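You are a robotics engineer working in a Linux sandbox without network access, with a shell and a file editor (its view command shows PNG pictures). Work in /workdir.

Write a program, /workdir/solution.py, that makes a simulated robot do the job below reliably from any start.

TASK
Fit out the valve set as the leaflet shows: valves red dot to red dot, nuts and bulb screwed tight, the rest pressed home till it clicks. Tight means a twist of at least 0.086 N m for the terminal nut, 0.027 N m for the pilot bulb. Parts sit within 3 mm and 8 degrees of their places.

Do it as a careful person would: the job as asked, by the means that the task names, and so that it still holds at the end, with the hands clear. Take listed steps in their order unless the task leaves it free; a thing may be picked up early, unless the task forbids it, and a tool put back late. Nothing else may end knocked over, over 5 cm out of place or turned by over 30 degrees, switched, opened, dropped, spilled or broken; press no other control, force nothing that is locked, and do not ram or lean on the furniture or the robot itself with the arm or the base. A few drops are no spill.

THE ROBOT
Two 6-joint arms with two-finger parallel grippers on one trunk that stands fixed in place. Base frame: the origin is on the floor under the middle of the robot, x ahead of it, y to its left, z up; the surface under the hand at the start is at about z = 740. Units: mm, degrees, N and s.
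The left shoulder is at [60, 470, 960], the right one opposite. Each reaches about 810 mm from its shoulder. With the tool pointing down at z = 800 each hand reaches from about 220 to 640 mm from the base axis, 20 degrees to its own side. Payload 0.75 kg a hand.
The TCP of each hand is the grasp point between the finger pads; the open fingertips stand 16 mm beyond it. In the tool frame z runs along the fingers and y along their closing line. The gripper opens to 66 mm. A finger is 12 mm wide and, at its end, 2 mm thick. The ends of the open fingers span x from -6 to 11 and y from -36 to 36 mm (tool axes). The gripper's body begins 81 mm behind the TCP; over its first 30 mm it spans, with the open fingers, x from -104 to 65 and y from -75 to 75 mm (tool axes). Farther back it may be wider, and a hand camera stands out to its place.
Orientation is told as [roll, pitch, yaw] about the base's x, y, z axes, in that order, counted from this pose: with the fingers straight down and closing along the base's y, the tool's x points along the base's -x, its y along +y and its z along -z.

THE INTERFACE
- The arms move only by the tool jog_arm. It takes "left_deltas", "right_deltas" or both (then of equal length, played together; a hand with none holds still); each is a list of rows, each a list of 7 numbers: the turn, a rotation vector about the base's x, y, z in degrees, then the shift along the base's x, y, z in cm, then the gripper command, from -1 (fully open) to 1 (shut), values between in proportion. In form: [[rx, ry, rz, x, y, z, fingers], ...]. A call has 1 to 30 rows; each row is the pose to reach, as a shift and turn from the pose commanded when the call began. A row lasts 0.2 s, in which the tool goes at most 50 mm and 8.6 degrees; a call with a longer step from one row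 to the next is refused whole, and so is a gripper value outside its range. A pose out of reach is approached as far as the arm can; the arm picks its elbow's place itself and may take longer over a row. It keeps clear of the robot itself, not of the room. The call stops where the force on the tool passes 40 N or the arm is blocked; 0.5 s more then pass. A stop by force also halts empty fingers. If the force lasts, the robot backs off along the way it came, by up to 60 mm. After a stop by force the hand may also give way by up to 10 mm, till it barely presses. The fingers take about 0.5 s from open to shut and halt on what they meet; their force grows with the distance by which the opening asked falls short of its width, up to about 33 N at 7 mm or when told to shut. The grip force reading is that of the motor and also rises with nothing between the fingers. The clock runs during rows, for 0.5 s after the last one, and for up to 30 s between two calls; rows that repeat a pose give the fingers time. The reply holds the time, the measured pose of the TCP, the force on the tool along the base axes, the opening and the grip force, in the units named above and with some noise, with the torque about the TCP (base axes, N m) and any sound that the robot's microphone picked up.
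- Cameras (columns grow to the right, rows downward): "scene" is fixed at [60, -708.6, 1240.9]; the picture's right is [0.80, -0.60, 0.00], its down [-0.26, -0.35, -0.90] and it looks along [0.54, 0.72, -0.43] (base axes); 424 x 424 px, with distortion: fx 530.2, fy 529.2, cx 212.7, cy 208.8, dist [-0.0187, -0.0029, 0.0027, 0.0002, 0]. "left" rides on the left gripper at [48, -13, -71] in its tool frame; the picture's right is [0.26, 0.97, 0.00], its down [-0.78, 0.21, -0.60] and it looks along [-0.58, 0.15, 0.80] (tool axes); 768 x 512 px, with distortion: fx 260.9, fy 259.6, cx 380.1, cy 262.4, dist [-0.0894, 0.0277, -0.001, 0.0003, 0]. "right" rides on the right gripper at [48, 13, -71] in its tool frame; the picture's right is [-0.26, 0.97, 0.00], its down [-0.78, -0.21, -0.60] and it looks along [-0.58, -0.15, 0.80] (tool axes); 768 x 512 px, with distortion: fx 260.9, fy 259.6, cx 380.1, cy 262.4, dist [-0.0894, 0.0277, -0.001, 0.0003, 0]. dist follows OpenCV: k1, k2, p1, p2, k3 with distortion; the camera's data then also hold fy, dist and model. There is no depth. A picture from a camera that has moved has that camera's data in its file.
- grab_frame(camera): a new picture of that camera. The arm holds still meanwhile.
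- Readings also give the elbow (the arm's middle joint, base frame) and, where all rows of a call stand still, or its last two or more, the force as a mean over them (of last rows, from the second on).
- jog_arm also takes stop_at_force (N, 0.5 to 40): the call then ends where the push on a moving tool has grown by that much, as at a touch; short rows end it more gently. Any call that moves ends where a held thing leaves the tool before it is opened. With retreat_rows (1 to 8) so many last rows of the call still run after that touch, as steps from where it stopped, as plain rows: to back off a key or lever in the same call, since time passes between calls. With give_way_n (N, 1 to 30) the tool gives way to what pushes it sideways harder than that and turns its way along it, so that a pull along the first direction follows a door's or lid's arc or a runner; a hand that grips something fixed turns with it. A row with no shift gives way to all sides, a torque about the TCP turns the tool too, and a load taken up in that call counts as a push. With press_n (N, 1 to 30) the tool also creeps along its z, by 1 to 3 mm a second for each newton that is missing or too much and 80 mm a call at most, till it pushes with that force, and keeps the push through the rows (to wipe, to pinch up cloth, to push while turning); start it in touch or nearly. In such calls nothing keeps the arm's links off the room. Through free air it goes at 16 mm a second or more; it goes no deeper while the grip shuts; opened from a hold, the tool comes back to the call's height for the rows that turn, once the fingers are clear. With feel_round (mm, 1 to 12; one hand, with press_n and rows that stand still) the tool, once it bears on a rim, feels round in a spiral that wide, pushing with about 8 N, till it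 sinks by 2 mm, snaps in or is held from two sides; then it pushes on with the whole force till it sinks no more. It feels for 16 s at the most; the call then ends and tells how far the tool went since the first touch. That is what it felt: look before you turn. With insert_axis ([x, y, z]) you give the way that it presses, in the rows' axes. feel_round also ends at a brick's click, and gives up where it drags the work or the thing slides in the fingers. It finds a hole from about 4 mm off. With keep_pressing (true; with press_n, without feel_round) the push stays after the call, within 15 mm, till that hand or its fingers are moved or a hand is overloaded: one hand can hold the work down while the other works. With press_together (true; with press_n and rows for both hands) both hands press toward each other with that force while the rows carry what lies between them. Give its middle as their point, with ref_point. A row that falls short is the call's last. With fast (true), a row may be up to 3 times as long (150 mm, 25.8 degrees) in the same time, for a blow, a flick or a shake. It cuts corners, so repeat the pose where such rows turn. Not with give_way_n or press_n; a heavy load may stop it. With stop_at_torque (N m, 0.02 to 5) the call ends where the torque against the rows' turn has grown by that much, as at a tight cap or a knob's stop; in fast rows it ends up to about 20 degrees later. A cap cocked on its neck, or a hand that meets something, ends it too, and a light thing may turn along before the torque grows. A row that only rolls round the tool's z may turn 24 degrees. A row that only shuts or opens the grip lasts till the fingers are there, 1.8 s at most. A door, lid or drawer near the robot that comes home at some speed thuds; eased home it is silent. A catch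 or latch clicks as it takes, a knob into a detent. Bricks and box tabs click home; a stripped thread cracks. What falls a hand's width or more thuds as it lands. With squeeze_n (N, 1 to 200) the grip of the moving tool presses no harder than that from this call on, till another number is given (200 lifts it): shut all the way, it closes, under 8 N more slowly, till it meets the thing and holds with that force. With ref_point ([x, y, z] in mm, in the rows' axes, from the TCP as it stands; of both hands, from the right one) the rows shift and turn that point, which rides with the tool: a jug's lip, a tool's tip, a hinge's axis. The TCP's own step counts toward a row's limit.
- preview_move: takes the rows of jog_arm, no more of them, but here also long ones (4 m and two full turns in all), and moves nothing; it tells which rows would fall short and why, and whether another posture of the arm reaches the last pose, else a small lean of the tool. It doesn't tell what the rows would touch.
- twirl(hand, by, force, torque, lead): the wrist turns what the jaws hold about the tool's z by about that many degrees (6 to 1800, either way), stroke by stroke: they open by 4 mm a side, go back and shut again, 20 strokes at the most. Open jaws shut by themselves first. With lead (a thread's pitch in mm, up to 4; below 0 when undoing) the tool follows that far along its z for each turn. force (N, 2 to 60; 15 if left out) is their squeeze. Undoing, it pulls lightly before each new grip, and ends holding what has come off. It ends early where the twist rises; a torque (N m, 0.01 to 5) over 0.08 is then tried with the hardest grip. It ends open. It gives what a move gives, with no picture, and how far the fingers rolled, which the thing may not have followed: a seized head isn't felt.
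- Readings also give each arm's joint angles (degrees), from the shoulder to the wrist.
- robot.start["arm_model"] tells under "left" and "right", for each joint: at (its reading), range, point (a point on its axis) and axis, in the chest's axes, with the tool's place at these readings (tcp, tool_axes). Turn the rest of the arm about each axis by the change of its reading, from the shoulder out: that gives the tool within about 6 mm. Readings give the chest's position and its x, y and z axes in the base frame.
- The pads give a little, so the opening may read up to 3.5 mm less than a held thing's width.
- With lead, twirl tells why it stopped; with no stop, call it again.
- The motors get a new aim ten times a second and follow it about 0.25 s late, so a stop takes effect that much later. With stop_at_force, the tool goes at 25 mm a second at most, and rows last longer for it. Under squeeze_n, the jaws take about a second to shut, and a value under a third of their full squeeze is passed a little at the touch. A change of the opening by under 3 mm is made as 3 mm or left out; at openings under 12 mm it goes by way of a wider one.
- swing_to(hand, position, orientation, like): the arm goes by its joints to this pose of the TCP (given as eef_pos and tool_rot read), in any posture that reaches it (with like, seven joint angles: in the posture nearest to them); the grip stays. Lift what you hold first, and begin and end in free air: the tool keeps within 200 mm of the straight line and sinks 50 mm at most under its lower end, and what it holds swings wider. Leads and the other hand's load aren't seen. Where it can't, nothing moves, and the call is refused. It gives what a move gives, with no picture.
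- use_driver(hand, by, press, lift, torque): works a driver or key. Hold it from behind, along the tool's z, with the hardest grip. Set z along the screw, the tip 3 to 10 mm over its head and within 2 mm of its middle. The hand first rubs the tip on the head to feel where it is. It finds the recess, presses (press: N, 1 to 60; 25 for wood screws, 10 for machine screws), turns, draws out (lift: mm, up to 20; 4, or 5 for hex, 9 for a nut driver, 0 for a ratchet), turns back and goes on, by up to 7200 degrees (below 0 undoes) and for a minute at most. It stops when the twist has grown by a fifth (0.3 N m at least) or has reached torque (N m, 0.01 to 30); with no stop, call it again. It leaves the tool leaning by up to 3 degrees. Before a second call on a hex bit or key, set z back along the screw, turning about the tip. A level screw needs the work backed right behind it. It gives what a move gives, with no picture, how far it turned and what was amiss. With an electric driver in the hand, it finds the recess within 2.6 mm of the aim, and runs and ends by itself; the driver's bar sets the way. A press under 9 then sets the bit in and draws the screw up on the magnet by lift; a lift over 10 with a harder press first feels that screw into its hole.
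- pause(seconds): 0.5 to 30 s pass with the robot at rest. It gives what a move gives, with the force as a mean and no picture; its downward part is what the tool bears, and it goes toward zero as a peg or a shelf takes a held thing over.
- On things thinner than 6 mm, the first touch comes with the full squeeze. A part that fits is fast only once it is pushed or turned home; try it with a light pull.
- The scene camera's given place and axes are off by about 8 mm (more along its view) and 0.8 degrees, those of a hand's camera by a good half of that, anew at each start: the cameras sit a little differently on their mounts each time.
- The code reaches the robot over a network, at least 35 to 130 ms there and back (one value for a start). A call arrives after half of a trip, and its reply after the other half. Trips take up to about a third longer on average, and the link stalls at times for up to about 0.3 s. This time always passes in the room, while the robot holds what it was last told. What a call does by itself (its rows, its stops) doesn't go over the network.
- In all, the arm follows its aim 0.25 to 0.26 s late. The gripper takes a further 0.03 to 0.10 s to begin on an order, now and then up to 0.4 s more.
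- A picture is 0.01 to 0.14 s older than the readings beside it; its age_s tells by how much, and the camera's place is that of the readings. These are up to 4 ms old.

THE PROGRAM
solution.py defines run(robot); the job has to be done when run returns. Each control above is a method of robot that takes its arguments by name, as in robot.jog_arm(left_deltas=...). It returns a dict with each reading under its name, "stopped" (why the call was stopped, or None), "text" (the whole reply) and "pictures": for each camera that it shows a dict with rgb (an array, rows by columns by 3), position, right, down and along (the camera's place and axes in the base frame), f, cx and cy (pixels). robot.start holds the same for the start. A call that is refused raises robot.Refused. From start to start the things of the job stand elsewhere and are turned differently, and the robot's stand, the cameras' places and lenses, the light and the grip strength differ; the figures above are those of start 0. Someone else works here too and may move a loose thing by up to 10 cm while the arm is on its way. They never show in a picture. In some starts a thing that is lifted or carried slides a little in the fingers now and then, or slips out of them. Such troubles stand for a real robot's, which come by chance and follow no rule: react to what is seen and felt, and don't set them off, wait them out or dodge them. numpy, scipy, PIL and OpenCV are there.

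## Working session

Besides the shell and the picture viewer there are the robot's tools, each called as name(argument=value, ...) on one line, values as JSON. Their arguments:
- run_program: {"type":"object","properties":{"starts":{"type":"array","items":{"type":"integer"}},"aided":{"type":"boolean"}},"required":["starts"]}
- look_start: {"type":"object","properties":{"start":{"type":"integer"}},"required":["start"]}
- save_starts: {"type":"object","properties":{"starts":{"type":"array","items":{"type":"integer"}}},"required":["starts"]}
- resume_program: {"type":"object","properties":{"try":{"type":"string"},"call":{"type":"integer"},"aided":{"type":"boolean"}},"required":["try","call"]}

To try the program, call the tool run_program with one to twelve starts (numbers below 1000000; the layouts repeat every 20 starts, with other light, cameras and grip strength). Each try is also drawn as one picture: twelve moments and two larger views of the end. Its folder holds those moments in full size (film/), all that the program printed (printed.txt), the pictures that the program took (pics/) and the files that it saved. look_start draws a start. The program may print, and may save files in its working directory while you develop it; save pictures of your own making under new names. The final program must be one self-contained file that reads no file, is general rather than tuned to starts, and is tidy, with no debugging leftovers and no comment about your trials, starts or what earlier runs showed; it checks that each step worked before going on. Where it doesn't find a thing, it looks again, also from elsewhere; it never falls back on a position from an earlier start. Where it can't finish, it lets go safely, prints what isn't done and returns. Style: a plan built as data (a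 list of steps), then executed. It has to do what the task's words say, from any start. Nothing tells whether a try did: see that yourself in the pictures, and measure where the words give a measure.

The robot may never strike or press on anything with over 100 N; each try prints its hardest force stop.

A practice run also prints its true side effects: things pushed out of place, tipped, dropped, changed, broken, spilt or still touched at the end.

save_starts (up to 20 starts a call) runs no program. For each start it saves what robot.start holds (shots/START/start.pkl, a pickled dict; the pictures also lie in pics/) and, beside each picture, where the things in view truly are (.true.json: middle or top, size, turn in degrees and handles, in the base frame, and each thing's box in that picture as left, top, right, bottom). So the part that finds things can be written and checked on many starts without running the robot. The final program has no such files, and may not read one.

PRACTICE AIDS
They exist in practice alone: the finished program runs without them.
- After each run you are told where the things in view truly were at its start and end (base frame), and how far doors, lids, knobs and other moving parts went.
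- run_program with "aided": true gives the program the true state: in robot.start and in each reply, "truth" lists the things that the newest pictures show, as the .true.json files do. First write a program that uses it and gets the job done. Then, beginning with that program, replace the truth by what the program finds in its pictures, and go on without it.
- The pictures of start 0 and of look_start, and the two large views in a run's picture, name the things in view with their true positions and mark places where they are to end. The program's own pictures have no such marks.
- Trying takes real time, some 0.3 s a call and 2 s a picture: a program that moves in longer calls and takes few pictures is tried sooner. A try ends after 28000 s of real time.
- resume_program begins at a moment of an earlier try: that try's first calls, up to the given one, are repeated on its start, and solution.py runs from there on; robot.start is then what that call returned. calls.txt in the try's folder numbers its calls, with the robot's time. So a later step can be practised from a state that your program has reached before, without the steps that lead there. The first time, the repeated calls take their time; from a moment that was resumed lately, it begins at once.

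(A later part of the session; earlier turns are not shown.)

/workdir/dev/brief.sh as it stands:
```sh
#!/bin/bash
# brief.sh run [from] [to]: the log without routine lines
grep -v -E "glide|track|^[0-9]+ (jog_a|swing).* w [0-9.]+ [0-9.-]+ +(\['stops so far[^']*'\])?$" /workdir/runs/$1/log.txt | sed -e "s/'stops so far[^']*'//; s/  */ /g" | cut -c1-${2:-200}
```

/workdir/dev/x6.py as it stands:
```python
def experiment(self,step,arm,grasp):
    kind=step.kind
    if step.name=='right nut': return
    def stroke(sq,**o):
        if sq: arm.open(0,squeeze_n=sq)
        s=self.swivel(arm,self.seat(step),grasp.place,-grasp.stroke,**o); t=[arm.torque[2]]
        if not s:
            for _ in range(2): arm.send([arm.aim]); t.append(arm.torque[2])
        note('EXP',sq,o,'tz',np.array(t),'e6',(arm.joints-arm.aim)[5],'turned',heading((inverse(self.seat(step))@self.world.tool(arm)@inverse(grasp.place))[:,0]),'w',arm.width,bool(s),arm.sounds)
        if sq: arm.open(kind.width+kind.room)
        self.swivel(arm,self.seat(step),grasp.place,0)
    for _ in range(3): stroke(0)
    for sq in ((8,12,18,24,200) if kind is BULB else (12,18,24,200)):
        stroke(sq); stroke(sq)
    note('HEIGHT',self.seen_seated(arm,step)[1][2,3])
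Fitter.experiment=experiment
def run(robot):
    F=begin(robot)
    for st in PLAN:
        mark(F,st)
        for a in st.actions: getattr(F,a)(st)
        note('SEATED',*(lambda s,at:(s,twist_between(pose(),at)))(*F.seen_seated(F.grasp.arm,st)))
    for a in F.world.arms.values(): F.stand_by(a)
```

```bash
cd /workdir
cat > dev/steps.sh <<'E'
#!/bin/bash
# one line for each step
grep -E "=====|\] (grasp|via|closed|missed|pressed|SEATED|push|TROUBLE|tight|seek)|heard|stopped|REFUSED" /workdir/runs/$1/log.txt | sed -E 's/^ *\[([0-9]+)\] =====/\n\1/; s/^ *\[[0-9]+\] //; s/^[0-9]+ (jog_a|swing).*(heard: [a-z, ]+).*/<\2>/; s/^[0-9]+ (jog_a|swing).*(stopped[^(]*\([a-z ]*\): [^(;]{0,60}).*/<\2>/; s/^push ([0-9]+) (-?[0-9]+\.[0-9]).*/p\1:\2/; s/^missed.*/m/; s/([0-9]\.[0-9])[0-9]/\1/g; s/grasp //; s/heard: //g; s/ +/ /g' | tr '\n' ' ' | sed 's/  /\n/g' | cut -c1-${2:-260}; echo
E
chmod +x dev/steps.sh; dev/steps.sh 014_start34; dev/brief.sh 014_start34 200 | grep -E "=====.*(nut|bulb)|EXP|HEIGHT|stroke" | sed -E 's/^ *\[[0-9]+\] //; s/stroke /s/; s/HEIGHT [0-9]+/H/; s/ False//; s/ turned [-0-9.]+//; s/\{\} //' | tr '\n' '|' | fold -w 220
```

```text
 16 resistor right 4.9 32.0 0 closed 40.8 p10:5.8 p14:4.5 p18:4.2 p22:4.1 <snap> p26:0.6 pressed [0.3 0.8 0.6] snap SEATED 0.7 [-0.0 0.1 0.9 -0.1 -0.8 1.0]
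42 pilot bulb right 0.2 4.0 90 closed 14.7 SEATED 0.2 [-0.2 -0.0 -1.3 0.3 -0.5 -0. ]
177 copper strap right 2.4 8.0 0 closed 10.8 SEATED 0.4 [-1.1 0.2 -2.7 -0.4 -0.2 -0.1 ]
200 left nut right 3.1 4.0 70 closed 17.4 SEATED 0.7 [-0.2 -0.2 0.2 -0.0 0.6 0. ]
421 right nut right 3.5 4.0 70 closed 17.4 m m m m m SEATED 0.8 [ 0.1 -0.4 0.3 -0.8 -0.0 0. ]
606 left knob right 1.9 16.0 0 closed 19.2 p10:0.6 p14:0.6 p18:0.5 p22:0.4 p26:0.3 <snap> p30:-0.8 pressed [-0.5 0.7 -0.8 ] snap SEATED 0.7 [ 0.1 -0.0 0.3 1.2 0.3 -0. ]
635 right knob right 1.4 8.0 0 closed 19.2 p10:1.3 p14:1.1 p18:1.0 p22:0.9 <snap> p26:-0.3 pressed [-0.2 0.3 -0.3] snap SEATED 0.6 [ 0.2 -0.2 0.5 1.2 -0.1 0. ]
665 left wheel right 4.8 40.0 0 closed 27.0 p10:9.4 p14:2.0 p18:1.1 p22:1.0 p26:1.0 p30:0.9 <snap> pressed [-0.5 0.4 0.3] snap SEATED 0.3 [-0.0 -0.2 -0.0 -0. -0.3 0. ]
698 right wheel right 1.8 28.0 0 closed 27.3 p10:1.6 p14:1.3 p18:1.2 p22:1.2 <snap> p26:0.0 pressed [-0.6 0.3 0. ] snap SEATED 0.3 [-0.0 -0.2 0.1 0.2 0.2 -0. ]
729 condenser right 0.7 16.0 0 closed 14.7 p10:7.3 p14:0.1 p18:-0.8 p22:-0.9 p26:-1.0 <snap> p30:-1.8 pressed [ 0.0 1.8 -1.8] snap SEATED 0.7 [-0.1 0.8 -0.7 1.4 -0.0 -0.6]
758 green coil left 0.9 16.0 0 closed 14.1 p10:-0.0 p14:-0.3 p18:-0.4 <snap> p22:-1.3 pressed [-0.6 -0.0 -1.3] snap SEATED 0.4 [-0.2 -0.1 2. 1.2 0.9 1.4]
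788 yellow coil left 2.7 28.0 0 closed 14.1 p10:2.6 p14:2.5 p18:2.4 <snap> p22:1.5 pressed [ 0.2 -1.1 1.5] snap SEATED 0.4 [ 0.1 -0.3 8.9 4.1 0.8 0.5]
816 red coil left 0.2 8.0 0 closed 14.1 p10:1.7 p14:1.5 p18:1.4 p22:1.4 p26:1.0 <snap> p30:0.1 pressed [ 0.7 -0.4 0.1] snap SEATED 0.4 [-0.1 -0.0 1.3 0.1 1.0 -0.6]
846 third valve left 5.8 48.0 0 closed 38.4 m p10:8.6 p14:6.8 p18:5.4 p22:4.6 p26:4.1 <snap> p30:0.7 pressed [-0.3 -1.3 0.7] snap SEATED 0.4 [-0.5 0.6 1.6 2.0 0.6 -1.1]
877 second valve left 4.1 28.0 0 closed 38.4 p10:8.4 p14:5.8 p18:4.9 <snap> p22:0.8 pressed [-1.4 -0.1 0.8] snap SEATED 0.4 [ 0.2 1.1 0.6 1.0 -1.2 -0.5 ]
905 blue valve via table left 0.0 closed 36.9 right 0.8 20.0 0 closed 38.4 p10:8.3 p14:6.5 p18:5.5 p22:4.5 p26:0.9 <snap> p30:-8.6 pressed [ 1.6 -2.5 -8.6] snap SEATED 0.5 [0.1 1.7 1.6 3.5 1.3 1.4 ]
955 first valve left 0.8 20.0 0 closed 37.5 p10:8.4 p14:6.5 p18:4.9 p22:4.3 <snap> p26:0.2 pressed [-0.9 0.3 0.2] snap SEATED 0.3 [ 0.8 -0.1 -1.2 -0.4 -0.9 0.2] 

===== pilot bulb|H 0.93|s0 tz 0.06 e6 -0.33 z -0.75 w 15.00|s1 tz 0.06 e6 -0.13 z -0.64 w 15.00|H -0.04|s2 tz 0.05 e6 -0.74 z -0.55 w 15.00|s3 tz 0.06 e6 -0.52 z -1.35 w 15.00|H -1.01|s4 tz 0.08 e6 -0.59 z -0.79 w 15.00|
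s5 tz 0.05 e6 -0.47 z -1.30 w 15.00|H -1.89|s6 tz 0.15 e6 -0.43 z -1.23 w 15.00|s7 tz 0.08 e6 -0.50 z -0.91 w 14.70|H -2.43|EXP 0 tz [0.03 0.02 0.04] e6 -0.59 w 25.80 |EXP 0 tz [0.08 0.06 0.08] e6 -0.29 w 25.80 |EXP 0 tz
 [0.02 0.05 0.05] e6 -0.71 w 25.80 |EXP 8 tz [0.16 0.09 0.06] e6 -0.24 w 15.00 |EXP 8 tz [0.11 0.13 0.09] e6 -0.24 w 14.70 |EXP 12 tz [0.13 0.12 0.11] e6 -0.23 w 14.70 |EXP 12 tz [0.13 0.07 0.1 ] e6 -0.51 w 14.70 |EXP 18
 tz [0.19 0.19 0.16] e6 -0.50 w 14.40 |EXP 18 tz [0.17 0.17 0.16] e6 -0.64 w 14.40 |EXP 24 tz [0.19 0.17 0.16] e6 -0.59 w 14.40 |EXP 24 tz [0.2 0.14 0.16] e6 -0.64 w 14.40 |EXP 200 tz [0.31 0.27 0.21] e6 -0.67 w 14.40 |E
XP 200 tz [0.3 0.25 0.14] e6 -0.59 w 14.40 |HEIGHT -2.40|===== left nut|H 4.52|s0 tz 0.07 e6 -0.57 z -0.59 w 17.40|s1 tz 0.05 e6 -0.66 z -0.48 w 17.40|H 4.25|s2 tz 0.05 e6 -0.49 z -0.45 w 17.40|s3 tz 0.04 e6 -0.64 z -0.5
5 w 17.40|H 3.63|s4 tz 0.06 e6 -0.47 z -0.72 w 17.40|s5 tz 0.05 e6 -0.47 z -1.13 w 17.70|H 3.54|s6 tz 0.08 e6 -0.75 z -1.01 w 17.40|s7 tz 0.05 e6 -0.67 z -0.71 w 17.70|H 3.05|s8 tz 0.04 e6 -0.43 z -1.07 w 17.40|s9 tz 0.0
7 e6 -0.68 z -0.57 w 17.40|H 2.82|s10 tz 0.05 e6 -0.65 z -0.46 w 17.40|s11 tz 0.07 e6 -0.71 z -1.25 w 17.40|H 2.58|s12 tz 0.03 e6 -0.65 z -0.50 w 17.40|s13 tz 0.07 e6 -0.19 z -0.12 w 17.40|H 2.46|s14 tz 0.08 e6 -0.36 z -
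1.13 w 17.70|s15 tz 0.09 e6 -0.79 z -0.63 w 17.40|H 1.96|s16 tz 0.06 e6 -0.51 z -0.75 w 17.70|s17 tz 0.04 e6 -0.86 z -1.45 w 17.40|H 1.57|s18 tz 0.06 e6 -0.45 z -1.31 w 17.40|s19 tz 0.08 e6 -0.18 z -0.62 w 17.40|H 1.25|s
20 tz 0.07 e6 -0.53 z -1.42 w 17.40|s21 tz 0.10 e6 -0.50 z -0.89 w 17.40|H 1.20|s22 tz 0.09 e6 -0.46 z -1.00 w 17.40|s23 tz 0.08 e6 -0.26 z -1.22 w 17.40|H 0.52|s24 tz 0.06 e6 -0.58 z -0.75 w 17.10|s25 tz 0.11 e6 -0.78 z
 -1.15 w 17.70|H 0.19|s26 tz 0.06 e6 -0.19 z -1.17 w 17.40|s27 tz 0.07 e6 -0.62 z -1.26 w 17.70|H -0.27|s28 tz 0.07 e6 -0.62 z -1.31 w 17.10|s29 tz 0.22 e6 -1.00 z -0.40 w 17.40|H 0.05|EXP 0 tz [0.01 0.05 0.07] e6 -0.12 
w 28.50 |EXP 0 tz [0.05 0.04 0.07] e6 -0.25 w 28.50 |EXP 0 tz [0.05 0.04 0.05] e6 -0.25 w 28.50 |EXP 12 tz [0.11 0.08 0.12] e6 -0.52 w 18.00 |EXP 12 tz [0.1 0.08 0.11] e6 -0.35 w 18.00 |EXP 18 tz [0.18 0.12 0.13] e6 -0.3
3 w 17.70 |EXP 18 tz [0.16 0.12 0.09] e6 -0.30 w 17.70 |EXP 24 tz [0.16 0.15 0.1 ] e6 -0.42 w 17.70 |EXP 24 tz [0.17 0.1 0.1 ] e6 -0.30 w 17.70 |EXP 200 tz [0.59 0.52 0.58] e6 -1.04 w 21.30 |EXP 200 tz [0.22 0.18 0.15] e
6 -0.54 w 17.40 |H.18|===== right nut|H 4.94|s0 tz 0.10 e6 -0.25 z -1.53 w 17.40|s1 tz 0.08 e6 -0.42 z -1.02 w 17.40|H 4.51|s2 tz 0.05 e6 -0.76 z -0.73 w 17.40|s3 tz 0.02 e6 -0.21 z -0.75 w 17.40|H 4.10|s4 tz 0.04 e6 -0.
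25 z -1.05 w 17.40|s5 tz 0.00 e6 -0.32 z -1.05 w 17.70|H 3.79|s6 tz 0.04 e6 -0.54 z -1.29 w 17.40|s7 tz 0.07 e6 -0.33 z -0.99 w 17.70|H 3.22|s8 tz 0.05 e6 -0.34 z -0.83 w 17.40|s9 tz 0.04 e6 -0.73 z -1.13 w 17.40|H 2.56|
s10 tz 0.03 e6 -0.44 z -1.30 w 17.40|s11 tz 0.07 e6 -0.39 z -0.59 w 17.40|H 2.39|s12 tz 0.03 e6 -0.35 z -0.36 w 17.40|s13 tz 0.03 e6 -0.70 z -0.75 w 17.40|H 2.18|s14 tz 0.02 e6 -0.62 z -1.44 w 17.40|s15 tz 0.04 e6 -0.31 
z -1.24 w 17.40|H 2.31|s16 tz 0.06 e6 -0.66 z -1.31 w 17.70|s17 tz 0.05 e6 -0.55 z -1.29 w 17.40|H 1.81|s18 tz 0.04 e6 -0.04 z -0.64 w 17.70|s19 tz 0.09 e6 -0.21 z -1.43 w 17.40|H 1.60|s20 tz 0.09 e6 -0.66 z -0.54 w 17.4
0|s21 tz 0.07 e6 -0.55 z -0.95 w 17.40|H 1.09|s22 tz 0.09 e6 -0.50 z -0.41 w 17.40|s23 tz 0.07 e6 -0.68 z -0.71 w 17.40|H 1.02|s24 tz 0.05 e6 -0.51 z -1.42 w 17.40|s25 tz 0.03 e6 -0.32 z -0.54 w 17.40|H 0.55|s26 tz 0.06 
e6 -0.46 z -0.82 w 17.10|s27 tz 0.02 e6 -0.24 z -0.32 w 17.70|H 0.46|s28 tz 0.06 e6 -0.61 z -0.79 w 17.40|s29 tz 0.13 e6 -0.62 z -0.80 w 17.70|H -0.06|s30 tz 0.14 e6 -0.45 z -0.87 w 17.40|s31 tz 0.13 e6 -0.61 z -1.05 w 1
7.70|H 0.02|
```

```bash
cd /workdir; ls; ls src dev runs; wc -l src/*
```

```text
dev
m1.png
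m2.png
pics
runs
shots
solution.py
src
start0
top.log
v.png
v2.png
v_007.png
v_016.png
dev:
ba.py
board1.pkl
brief.sh
build.py
case1.pkl
case2.pkl
case3.pkl
debug.py
err1.pkl
geo.py
jaw1.pkl
jaw2.pkl
kin.py
kin0.py
lib.py
lib2.py
models.py
mont.py
ov.py
plot.py
rack1.pkl
rect.py
steps.sh
sub.py
t1.py
t10.py
t11.py
t12.py
t13.py
t14.py
t15.py
t16.py
t17.py
t18.py
t19.py
t2.py
t3.py
t4.py
t5.py
t6.py
t7.py
t8.py
t9.py
x1.py
x2.py
x3.py
x4.py
x4a.py
x5.py
x6.py
x_base.py

runs:
002_start6
003_start0
004_start0
005_start14
006_start14
007_start114
007_start14
007_start34
007_start54
007_start74
007_start94
008_start0
008_start14
008_start2
009_start14
010_start14
011_start14
012_start14
013_start14
013_start17
014_start22
014_start23
014_start28
014_start34
014_start37

src:
00_head.py
10_shape.py
20_picture.py
30_models.py
40_arm.py
50_world.py
60_planner.py
70_hands.py
80_fitter.py
90_plan.py
   99 src/00_head.py
  209 src/10_shape.py
  215 src/20_picture.py
  161 src/30_models.py
  154 src/40_arm.py
  197 src/50_world.py
  180 src/60_planner.py
  131 src/70_hands.py
  189 src/80_fitter.py
   65 src/90_plan.py
 1600 total
```

```bash
cd /workdir; cat src/00_head* src/10_shape* src/20_picture*
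```

```text
import functools
import itertools
from dataclasses import dataclass, field, replace

import cv2
import numpy as np
from scipy.spatial import ConvexHull
from scipy.spatial.transform import Rotation

cv2.setNumThreads(1)

# ----------------------------------------------------------------------------------------
# Poses: 4 x 4 matrices in mm. A twist is (shift in mm, rotation vector in degrees).
# ----------------------------------------------------------------------------------------
RAD = np.pi / 180
UP = np.array([0.0, 0.0, 1.0])
TABLE = 740.0


def turn(vector):
    return cv2.Rodrigues(np.asarray(vector, float) * RAD)[0]


def turn_of(matrix):
    return Rotation.from_matrix(matrix).as_rotvec(degrees=True)


def rx(angle):
    return turn((angle, 0, 0))


def ry(angle):
    return turn((0, angle, 0))


def rz(angle):
    return turn((0, 0, angle))


def pose(place=(0, 0, 0), axes=None):
    result = np.eye(4)
    result[:3, 3] = place
    if axes is not None:
        result[:3, :3] = axes
    return result


def inverse(a):
    return pose(-a[:3, :3].T @ a[:3, 3], a[:3, :3].T)


def carry(a, points):
    return np.asarray(points) @ a[:3, :3].T + a[:3, 3]


def twisted(a, twist):
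    """The pose a, moved by a twist in its own axes."""
    return a @ pose(twist[:3], turn(twist[3:]))


def twist_between(a, b):
    step = inverse(a) @ b
    return np.r_[step[:3, 3], turn_of(step[:3, :3])]


def skew(v):
    return np.array([[0, -v[2], v[1]], [v[2], 0, -v[0]], [-v[1], v[0], 0]])


def adjoint(a):
    """Takes a twist in the frame a to the same motion told in a's parent frame."""
    axes = a[:3, :3]
    return np.block([[axes, skew(a[:3, 3]) @ axes * RAD], [np.zeros((3, 3)), axes]])


def shifted(a, shift):
    return pose(shift) @ a


def norm(v):
    return float(np.linalg.norm(v))


def unit(v):
    return v / np.maximum(np.linalg.norm(v, axis=-1, keepdims=True), 1e-9)


def wrap(angle, period=360.0):
    return (angle + period / 2) % period - period / 2


def heading(v):
    return np.arctan2(v[1], v[0]) / RAD


def angle_between(a, b):
    return np.arccos(np.clip(unit(a) @ unit(b), -1, 1)) / RAD


# ----------------------------------------------------------------------------------------
# Solid models: convex blocks and cones, with points along the edges that a camera can see
# ----------------------------------------------------------------------------------------
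FACES = 14


class Shape:
    def __init__(self):
        self.blocks, self.cones, self.edges, self.flanks, self.solids = [], [], [], [], []

    def _solid(self, middle, radius, colour):
        self.solids.append(np.r_[middle, radius, colour])
        return len(self.solids) - 1

    def _edge(self, points, tangents, owner, normals=0.0):
        """An edge that is given the normals of its two faces shows only where it is the outline."""
        count = len(points)
        self.edges.append(np.c_[points, np.broadcast_to(tangents, (count, 3)), np.full(count, owner),
                                np.arange(count), np.broadcast_to(normals, (count, 6))])

    def line(self, a, b, owner, gap=2.0, trim=0.0):
        a, b = np.asarray(a, float), np.asarray(b, float)
        length = norm(b - a)
        count = max(1, int((length - 2 * trim) / gap + 0.37))
        along = trim + (np.arange(count) + 0.5) / count * (length - 2 * trim)
        self._edge(a + np.outer(along, unit(b - a)), (b - a) / length * gap, owner)

    def hull(self, corners, colour):
        corners = np.asarray(corners, float)
        planes = ConvexHull(corners).equations
        planes = planes[np.sort(np.unique(planes.round(4) + 0.0, axis=0, return_index=True)[1])][:FACES]
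        middle = (corners.min(0) + corners.max(0)) / 2
        owner = self._solid(middle, np.linalg.norm(corners - middle, axis=1).max(), colour)
        self.blocks.append((owner, np.r_[planes, np.repeat(planes[:1], FACES - len(planes), 0)]))
        return owner

    def box(self, x, y, z, colour, rounded=0.0, gap=2.0, frame=None, foot=True):
        """A box between the given limits; its upright edges may be rounded."""
        frame = np.eye(4) if frame is None else frame
        ring = [(x[0], y[0]), (x[1], y[0]), (x[1], y[1]), (x[0], y[1])]
        owner = self.hull(carry(frame, [(*c, h) for c in ring for h in z]), colour)
        for a, b in zip(ring, ring[1:] + ring[:1]):
            for h in (z if foot else z[1:]):
                self.line(*carry(frame, [(*a, h), (*b, h)]), owner, gap, rounded + 0.3)
            if not rounded and z[1] - z[0] > 2.5:
                self.line(*carry(frame, [(*a, z[0]), (*a, z[1])]), owner, gap, 0.3)
        return self

    def lathe(self, frame, profile, colour, rims=None, gap=1.6, outline=True):
        """A body turned about the frame's z from (radius, height) pairs; rims lists its sharp edges."""
        frame = pose((*frame, 0)) if len(frame) == 2 else frame
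        axis, owners = frame[:3, 2], []
        for (r0, z0), (r1, z1) in zip(profile, profile[1:]):
            if z1 - z0 > 1e-6:
                foot = frame[:3, 3] + axis * z0
                owner = self._solid(foot + axis * (z1 - z0) / 2, np.hypot(max(r0, r1), (z1 - z0) / 2), colour)
                self.cones.append(np.r_[owner, foot, axis, z1 - z0, r0, r1])
                length = np.hypot(z1 - z0, r1 - r0)
                count = int(length / gap + 0.37) if outline and z1 - z0 > 0.9 else 0
                self.flanks += [(len(self.cones) - 1, (k + 0.5) / count, side, gap / length, k)
                                for k in range(count) for side in (-1, 1)]
            owners.append(len(self.solids) - 1 if z1 - z0 > 1e-6 else None)
        slopes = np.diff([(0, profile[0][1]), *profile, (0, profile[-1][1])], axis=0)
        for k, (radius, height) in enumerate(profile):
            owner = next(o for o in (owners[k - 1] if k else None, *owners[k:k + 1]) if o is not None)
            count = max(8, int(2 * np.pi * radius / gap + 0.37))
            a = (np.arange(count) + 0.5) * 2 * np.pi / count
            points = np.c_[radius * np.cos(a), radius * np.sin(a), np.full(count, height)]
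            tangents = np.c_[-np.sin(a), np.cos(a), 0 * a] * 2 * np.pi * radius / count
            normals = np.hstack([np.c_[dz * np.cos(a), dz * np.sin(a), 0 * a - dr] @ frame[:3, :3].T
                                 for dr, dz in slopes[k:k + 2]])
            if rims is None or k in rims:
                self._edge(carry(frame, points), tangents @ frame[:3, :3].T, owner)
            elif outline:
                self._edge(carry(frame, points), tangents @ frame[:3, :3].T, owner, normals)
        return self

    def disc(self, frame, radius, height, colour):
        return self.lathe(frame, [(radius, height - 0.3), (radius, height + 0.05)], colour, [1], outline=False)

    def done(self):
        self.solids = np.array(self.solids)
        self.block_ids = np.array([b[0] for b in self.blocks], int)
        self.blocks = np.array([b[1] for b in self.blocks]).reshape(-1, FACES, 4)
        self.cones = np.array(self.cones).reshape(-1, 10)
        self.edges = np.concatenate(self.edges + [np.zeros((0, 14))])
        self.flanks = np.array(self.flanks).reshape(-1, 5)
        return self

    @staticmethod
    def joined(placed, edges=True):
        """One shape out of (shape, pose) pairs; starts tells where each one's solids begin."""
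        whole, solids, cones = Shape(), 0, 0
        whole.block_ids, whole.starts = [], []
        for shape, at in placed:
            axes = at[:3, :3].T
            normals = shape.blocks[..., :3] @ axes
            whole.solids.append(np.c_[carry(at, shape.solids[:, :3]), shape.solids[:, 3:]])
            whole.blocks.append(np.concatenate([normals, (shape.blocks[..., 3] - normals @ at[:3, 3])[..., None]], 2))
            whole.block_ids.append(shape.block_ids + solids)
            whole.cones.append(np.c_[shape.cones[:, 0] + solids, carry(at, shape.cones[:, 1:4]),
                                     shape.cones[:, 4:7] @ axes, shape.cones[:, 7:]])
            rows = shape.edges if edges else shape.edges[:0]
            whole.edges.append(np.c_[carry(at, rows[:, :3]), rows[:, 3:6] @ axes, rows[:, 6] + solids, rows[:, 7],
                                     rows[:, 8:11] @ axes, rows[:, 11:] @ axes])
            whole.flanks.append(shape.flanks + [cones, 0, 0, 0, 0])
            whole.starts.append(solids)
            solids, cones = solids + len(shape.solids), cones + len(shape.cones)
        for name in ('solids', 'blocks', 'block_ids', 'cones', 'edges', 'flanks'):
            setattr(whole, name, np.concatenate(getattr(whole, name)))
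        return whole

    def distance(self, points, limit=25.0):
        """About how far the nearest of the points lies outside the shape, up to limit."""
        middle, radius = self.solids[:, :3], self.solids[:, 3] + limit
        near = ((middle + radius[:, None] > points.min(0)) & (middle - radius[:, None] < points.max(0))).all(1)
        result = limit
        planes = self.blocks[near[self.block_ids]]
        if len(planes):
            result = min(result, (planes[..., :3] @ points.T + planes[..., 3:]).max(1).min())
        cones = self.cones[near[self.cones[:, 0].astype(int)]]
        if len(cones):
            foot, axis, (height, r0, r1) = cones[:, 1:4], cones[:, 4:7], cones[:, 7:].T
            rise = points @ axis.T - (foot * axis).sum(1)
            square = (points ** 2).sum(1)[:, None] - 2 * points @ foot.T + (foot ** 2).sum(1) - rise ** 2
            out = np.sqrt(np.maximum(square, 0)) - r0 - (r1 - r0) * np.clip(rise / height, 0, 1)
            over = np.maximum(-rise, rise - height)
            result = min(result, np.where((out > 0) & (over > 0), np.hypot(out, over), np.maximum(out, over)).min())
        return float(result)

    def contour(self, eye):
        """Rows of (point, tangent, solid, count along the edge): sharp edges and outlines seen from eye."""
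        cone, (_, part, side, step, count) = self.cones[self.flanks[:, 0].astype(int)], self.flanks.T
        foot, axis, height, r0, r1 = cone[:, 1:4], cone[:, 4:7], cone[:, 7], cone[:, 8], cone[:, 9]
        rise = ((eye - foot) * axis).sum(1)
        across = eye - foot - rise[:, None] * axis
        cos = (r0 + (r1 - r0) / height * rise) / np.maximum(np.linalg.norm(across, axis=1), 1e-6)
        out = unit(across)
        out = out * cos[:, None] + np.cross(axis, out) * (side * np.sqrt(np.clip(1 - cos ** 2, 0, 1)))[:, None]
        slope = axis * height[:, None] + out * (r1 - r0)[:, None]
        tangent = slope * (step * (abs(cos) < 1))[:, None]
        edges, toward = self.edges[:, :8].copy(), eye - self.edges[:, :3]
        edges[(self.edges[:, 8:11] * toward).sum(1) * (self.edges[:, 11:] * toward).sum(1) > 0, 3:6] = 0
        return np.r_[edges, np.c_[foot + out * r0[:, None] + slope * part[:, None], tangent, cone[:, 0], count]]


class Sight:
    """Shapes placed in a camera's frame, for casting rays from the camera."""

    def __init__(self, placed):
        whole = Shape.joined(placed, edges=False)
        self.first = whole.starts + [len(whole.solids)]
        self.solids, self.cones = whole.solids.astype('f4'), whole.cones[:, 1:]
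        self.blocks = (whole.blocks * [1, 1, 1, -1]).astype('f4')
        self.rows = np.zeros(len(self.solids), int)
        self.rows[whole.block_ids] = np.arange(len(self.blocks))
        self.rows[whole.cones[:, 0].astype(int)] = -1 - np.arange(len(self.cones))

    def _hit_blocks(self, rays, planes):
        rate = np.einsum('nkj,nj->nk', planes[..., :3], rays)
        reach = planes[..., 3] / np.where(abs(rate) < 1e-7, 1e-7, rate)
        entry = np.where(rate <= -1e-7, reach, -1e6)
        face = entry.argmax(1)
        pick = np.arange(len(rays))
        near, far = entry[pick, face], np.where(rate > -1e-7, reach, 1e6).min(1)
        return np.where((near < far) & (near > 0), near, np.inf), planes[pick, face, :3]

    def _hit_cones(self, rays, cones):
        foot, axis, height, r0, r1 = cones[:, :3], cones[:, 3:6], cones[:, 6], cones[:, 7], cones[:, 8]
        rate, base, k = (rays * axis).sum(1), (foot * axis).sum(1), (r1 - r0) / height
        rate = np.where(abs(rate) < 1e-7, 1e-7, rate)
        a = 1 - (1 + k * k) * rate ** 2
        a = np.where(abs(a) < 1e-9, 1e-9, a)
        b = -(rays * foot).sum(1) + rate * base - (r0 - k * base) * k * rate
        c = (foot * foot).sum(1) - base ** 2 - (r0 - k * base) ** 2
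        square = b * b - a * c
        root = np.sqrt(np.maximum(square, 0))
        t = np.array([(-b - root) / a, (-b + root) / a, base / rate, (base + height) / rate])
        z = t[:2] * rate - base
        good = np.r_[(square > 0) & (z >= 0) & (z <= height), a * t[2:] ** 2 + 2 * b * t[2:] + c <= 0]
        t = np.where(good & (t > 0), t, np.inf)
        face, near = t.argmin(0), t.min(0)
        out = rays * np.minimum(near, 1e4)[:, None] - foot
        out = unit(unit(out - (out * axis).sum(1)[:, None] * axis) - k[:, None] * axis)
        return near, np.where((face < 2)[:, None], out, axis * (2 * face - 5)[:, None])

    def cast(self, rays):
        """For each unit ray: the distance to the first solid, its number (or -1) and its normal there."""
        rays = rays.astype('f4')
        middle, radius = self.solids[:, :3], self.solids[:, 3]
        clear = (middle ** 2).sum(1) - radius ** 2
        ray, solid = np.nonzero(rays @ middle.T > np.where(clear > 0, np.sqrt(abs(clear)), -1e6).astype('f4'))
        row = self.rows[solid]
        block = row >= 0
        reach, normal = np.empty(len(ray)), np.empty((len(ray), 3))
        reach[block], normal[block] = self._hit_blocks(rays[ray[block]], self.blocks[row[block]])
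        reach[~block], normal[~block] = self._hit_cones(rays[ray[~block]], self.cones[-1 - row[~block]])
        order = np.nonzero(np.isfinite(reach))[0]
        order = order[np.argsort(-reach[order])]
        distance, which, facing = np.full(len(rays), np.inf), np.full(len(rays), -1), np.zeros((len(rays), 3))
        distance[ray[order]], which[ray[order]], facing[ray[order]] = reach[order], solid[order], normal[order]
        return distance, which, facing

    def colours(self, which, facing, up):
        """The colours to be expected, lit from above; a bench of middle tone lies behind all."""
        lit = self.solids[which, 4:7] * (0.62 + 0.38 * np.clip(facing @ up, -0.4, 1))[:, None]
        return np.where((which >= 0)[:, None], lit, BENCH[:3])


# ----------------------------------------------------------------------------------------
# Pictures, and fitting a shape's pose to the edges in a picture
# ----------------------------------------------------------------------------------------
class Picture:
    def __init__(self, data):
        self.rgb = np.ascontiguousarray(data['rgb'])
        self.image = cv2.GaussianBlur(self.rgb.astype('f4'), (0, 0), 0.6)
        self.focus = np.array([data['f'], data.get('fy', data['f'])], float)
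        self.centre = np.array([data['cx'], data['cy']], float)
        self.lens = np.array(data.get('dist', np.zeros(5)), float)
        self.size = np.array(self.rgb.shape[1::-1])
        u, _, v = np.linalg.svd(np.array([data['right'], data['down'], data['along']], float).T)
        self.told = pose(data['position'], u @ v)
        self._maps = None

    def project(self, points):
        depth = np.maximum(points[..., 2], 1e-3)
        x, y = np.clip(points[..., 0] / depth, -9, 9), np.clip(points[..., 1] / depth, -9, 9)
        k1, k2, p1, p2, k3 = self.lens
        r = x * x + y * y
        near = np.minimum(r, 5)
        scale = 1 + near * (k1 + near * (k2 + near * k3))
        bent = np.stack([x * scale + 2 * p1 * x * y + p2 * (r + 2 * x * x),
                         y * scale + 2 * p2 * x * y + p1 * (r + 2 * y * y)], -1)
        return bent * self.focus + self.centre

    def rays(self, pixels):
        matrix = np.array([[self.focus[0], 0, self.centre[0]], [0, self.focus[1], self.centre[1]], [0, 0, 1]])
        flat = cv2.undistortPointsIter(np.array(pixels, float).reshape(-1, 1, 2), matrix, self.lens,
                                       None, None, (cv2.TERM_CRITERIA_COUNT, 12, 0))[:, 0]
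        return unit(np.c_[flat, np.ones(len(flat))])

    def shows(self, pixels, margin=4):
        return ((pixels > margin) & (pixels < self.size - 1 - margin)).all(-1)

    def sample(self, pixels):
        pixels = pixels.astype('f4')
        return cv2.remap(self.image, pixels[..., 0], pixels[..., 1], cv2.INTER_LINEAR,
                         borderMode=cv2.BORDER_REPLICATE)

    def edge_maps(self):
        """At half size, for 8 directions: how clear an edge across that direction is, spread out a little."""
        if self._maps is None:
            small = cv2.resize(self.image, None, fx=0.5, fy=0.5, interpolation=cv2.INTER_AREA)
            small = np.log(small + 25)
            gx, gy = (cv2.Sobel(small, cv2.CV_32F, *d, scale=0.25) for d in ((1, 0), (0, 1)))
            xx, yy, xy = (cv2.transform(g, np.ones((1, 3), 'f4')) for g in (gx * gx, gy * gy, gx * gy))
            power = xx + yy + 1e-9
            strength = power / (power + 0.05)
            maps = []
            for a in np.arange(8) * np.pi / 8:
                c, s = float(np.cos(a)), float(np.sin(a))
                fitting = np.square(np.square((xx * (c * c) + yy * (s * s) + xy * (2 * c * s)) / power))
                clear = cv2.GaussianBlur(cv2.dilate(strength * fitting, np.ones((2, 2), 'u1')), (0, 0), 0.9)
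                maps.append(clear - cv2.blur(clear, (15, 15)) * 0.8)
            self._maps = np.array(maps)
        return self._maps


class Outline:
    """The edge points of a shape that the camera should see, with the colours expected on both sides."""

    def __init__(self, picture, shape, at, others, up, spacing=4.0, margin=4):
        self.picture, self.at = picture, at
        rows = shape.contour(inverse(at)[:3, 3])
        points, tangents = carry(at, rows[:, :3]), rows[:, 3:6] @ at[:3, :3].T
        pixels = picture.project(points)
        along = (picture.project(points + 0.05 * tangents) - pixels) * 20
        step = np.linalg.norm(along, axis=1)
        steep = np.linalg.norm(np.cross(unit(tangents), unit(points)), axis=1) > 0.2
        stride = np.clip(np.round(spacing / np.maximum(step, 1e-3)), 1, 9)
        index = np.nonzero((points[:, 2] > 10) & picture.shows(pixels, margin) & steep
                           & (rows[:, 7] % stride == stride // 2))[0]
        points, tangents, count = points[index], tangents[index], len(index)
        distance = np.linalg.norm(points, axis=1)
        aside = unit(np.cross(points, tangents)) * (1.3 * distance / picture.focus[0])[:, None]
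        sight = Sight([(shape, at)] + others)
        reach, which, facing = sight.cast(unit(np.r_[points - aside, points + aside]))
        colours = sight.colours(which, facing, up).reshape(2, count, 3)
        steady = np.where(which >= 0, sight.solids[which, 7], BENCH[3]).reshape(2, count).min(0)
        reach, which, facing = reach.reshape(2, count), which.reshape(2, count), facing.reshape(2, count, 3)
        own = (which >= 0) & (which < sight.first[1])
        slack = 1.0 + 0.03 * distance
        touching = own & (abs(reach - distance) < np.where(which == rows[index, 6], 3 * slack, slack))
        covered = ~own & (reach < distance - slack)
        crease = (facing[0] * facing[1]).sum(1) < 0.85
        jump = abs(np.minimum(reach[0], 1e4) - np.minimum(reach[1], 1e4)) > 3 * slack
        differ = abs(colours[0] - colours[1]).max(1) > 12
        keep = touching.any(0) & ~covered.any(0) & (crease | jump | differ)
        self.index = index[keep]
        self.points, self.pixels, self.owner = rows[self.index, :3], pixels[self.index], rows[self.index, 6]
        normal = unit(along[self.index][:, ::-1] * [-1, 1])
        toward = picture.project(points[keep] + aside[keep]) - self.pixels
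        self.normal = normal * np.sign((normal * toward).sum(1))[:, None]
        self.colours = colours[:, keep]
        change = (self.colours[1] - self.colours[0]) / (self.colours.mean((0, 2))[:, None] + 25)
        self.change = unit(change)
        contrast = np.linalg.norm(change, axis=1)
        self.sure = np.clip((contrast - 0.25) / 0.35, 0, 1) * steady[keep]
        self.weight = np.clip(0.35 + contrast, 0, 1)
        self.count = len(self.index)

    def motion(self):
        """How each point's pixel moves with a twist of the shape: count x 2 x 6."""
        points = carry(self.at, self.points)
        moves = [np.broadcast_to(axis, points.shape) for axis in self.at[:3, :3].T]
        moves += [np.cross(axis, points - self.at[:3, 3]) * RAD for axis in self.at[:3, :3].T]
        moved = self.picture.project(points + 0.01 * np.array(moves))
        return ((moved - self.pixels) * 100).transpose(1, 2, 0)

    def edges(self, span):
        """Along each normal, within span pixels: the places of the edges found and their clearness."""
        offsets = np.arange(-span - 2, span + 3)
        line = self.pixels[:, None] + offsets[None, :, None] * self.normal[:, None]
        side = (self.normal[:, ::-1] * [-1, 1])[:, None]
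        profile = (self.picture.sample(line + 0.8 * side) + self.picture.sample(line - 0.8 * side)) / 2
        change = profile[:, 2:] - profile[:, :-2]
        size = np.linalg.norm(change, axis=2)
        agreeing = np.maximum(np.einsum('nkj,nj->nk', change, self.change), 0)
        value = self.sure[:, None] * agreeing + (1 - self.sure[:, None]) * size
        before, here, after = value[:, :-2], value[:, 1:-1], value[:, 2:]
        peak = (here > before) & (here >= after)
        place = offsets[2:-2] + 0.5 * (before - after) / np.minimum(before - 2 * here + after, -1e-6) * peak
        relative = here / (profile[:, 2:-2].mean(2) + 25)
        return place, peak * relative ** 2 / (relative ** 2 + 0.16 ** 2) * np.minimum(1, 0.7 + 0.6 * relative)


@dataclass
class Fit:
    at: np.ndarray
    information: np.ndarray
    support: float
    count: int
    score: float
    outline: Outline = None
    found: np.ndarray = None
    trust: np.ndarray = None


def search(picture, shape, at, spread, others, up, tries=500, keep=3, seed=0):
    """Coarse search round a pose; the columns of spread are twists of one standard deviation."""
    outline = Outline(picture, shape, at, others, up, spacing=6.0)
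    if outline.count < 12:
        return [at]
    random = np.random.default_rng(seed)
    use = np.sort(random.permutation(outline.count)[:260])
    maps = picture.edge_maps()
    motion = (outline.motion()[use] @ spread / 2).astype('f4')
    start = (outline.pixels[use] / 2 + 0.75).astype('f4')
    plane = np.round(np.arctan2(*outline.normal[use].T[::-1]) / np.pi * 8).astype(int) % 8
    weight = (outline.weight[use] / outline.weight[use].sum()).astype('f4')
    height, width = maps.shape[1:]

    def merit(steps):
        steps = steps.astype('f4')
        x = np.clip(start[:, 0] + steps @ motion[:, 0].T, 0, width - 1).astype(int)
        y = np.clip(start[:, 1] + steps @ motion[:, 1].T, 0, height - 1).astype(int)
        return maps.ravel()[(plane * height + y) * width + x] @ weight - 0.004 * (steps ** 2).sum(1)

    rates, basis = np.linalg.eigh(np.einsum('nij,nik->jk', motion, motion) / len(use))
    rates = np.sqrt(np.maximum(rates, 1e-9))
    steps = random.normal(size=(2 * tries, len(rates))) * np.where(np.arange(len(rates)) >= len(rates) - 2, 1.3, 0.6)
    steps = np.r_[steps @ basis.T, np.zeros((1, len(rates)))]
    values = merit(steps)
    for pixels, parents in ((1.8, 24), (1.3, 16), (0.9, 12), (0.6, 8)):
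        best, order = [], np.argsort(-values)[:tries // 2]
        spots = steps[order] @ basis * rates
        free = np.ones(len(order), bool)
        while free.any() and len(best) < parents:
            k = free.argmax()
            best.append(order[k])
            free &= np.linalg.norm(spots - spots[k], axis=1) > 1.6
        brood = random.normal(size=(len(best), tries // 2 // len(best), len(rates))) * np.minimum(pixels / rates, 0.7)
        brood[:, 0] = 0
        steps = steps[best][:, None] + brood @ basis.T
        values = merit(steps.reshape(-1, len(rates)))
        winners = values.reshape(len(best), -1).argmax(1)
        steps, values = steps[np.arange(len(best)), winners], values.reshape(len(best), -1).max(1)
    order = np.argsort(-values)[:keep]
    return [twisted(at, spread @ steps[k]) for k in order if values[k] > 0.8 * values.max() or k == order[0]]


def refine(picture, shape, at, prior, spread, others, up, rounds=((6, 2.5), (3, 1.0))):
    """Pulls a pose onto the edges; it is held toward prior by spread, and moves only within spread."""
    fit = Fit(at, np.zeros((6, 6)), 0.0, 0, 0.0)
    for span, width in rounds:
        outline = Outline(picture, shape, at, others, up)
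        if outline.count < 8:
            return Fit(at, np.zeros((6, 6)), 0.0, outline.count, 0.0)
        place, clear = outline.edges(span)
        full = np.einsum('ni,nij->nj', outline.normal, outline.motion())
        slope = full @ spread
        before = np.linalg.lstsq(spread, twist_between(prior, at), rcond=None)[0]
        step, rows = np.zeros(spread.shape[1]), np.arange(outline.count)
        share = min(1.0, (40 / outline.count) ** 0.6)
        for sigma in np.geomspace(width, 0.8, 6):
            likely = clear * np.exp(-0.5 * ((place - (slope @ step)[:, None]) / sigma) ** 2)
            best = likely.argmax(1)
            found, value = place[rows, best], likely[rows, best]
            trust = outline.weight * value * value / (likely.sum(1) + 0.08)
            weight = trust * share / (0.5 * sigma) ** 2
            step = np.linalg.solve((slope.T * weight) @ slope + np.eye(len(step)), (slope.T * weight) @ found - before)
        at = twisted(at, spread @ step)
        support = float(value @ outline.weight / outline.weight.sum())
        score = float((value - 0.2) @ outline.weight) * share - 0.25 * float((before + step) @ (before + step))
        fit = Fit(at, (full.T * weight) @ full, support, outline.count, score, outline, found, trust)
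    return fit


def locate(picture, shape, prior, spread, others, up, tries=500, seed=0):
    starts = search(picture, shape, prior, spread, others, up, tries, seed=seed)
    fits = [refine(picture, shape, at, prior, spread, others, up, ((6, 2.5),)) for at in starts]
    return refine(picture, shape, max(fits, key=lambda f: f.score).at, prior, spread, others, up, ((3, 1.2),))
```

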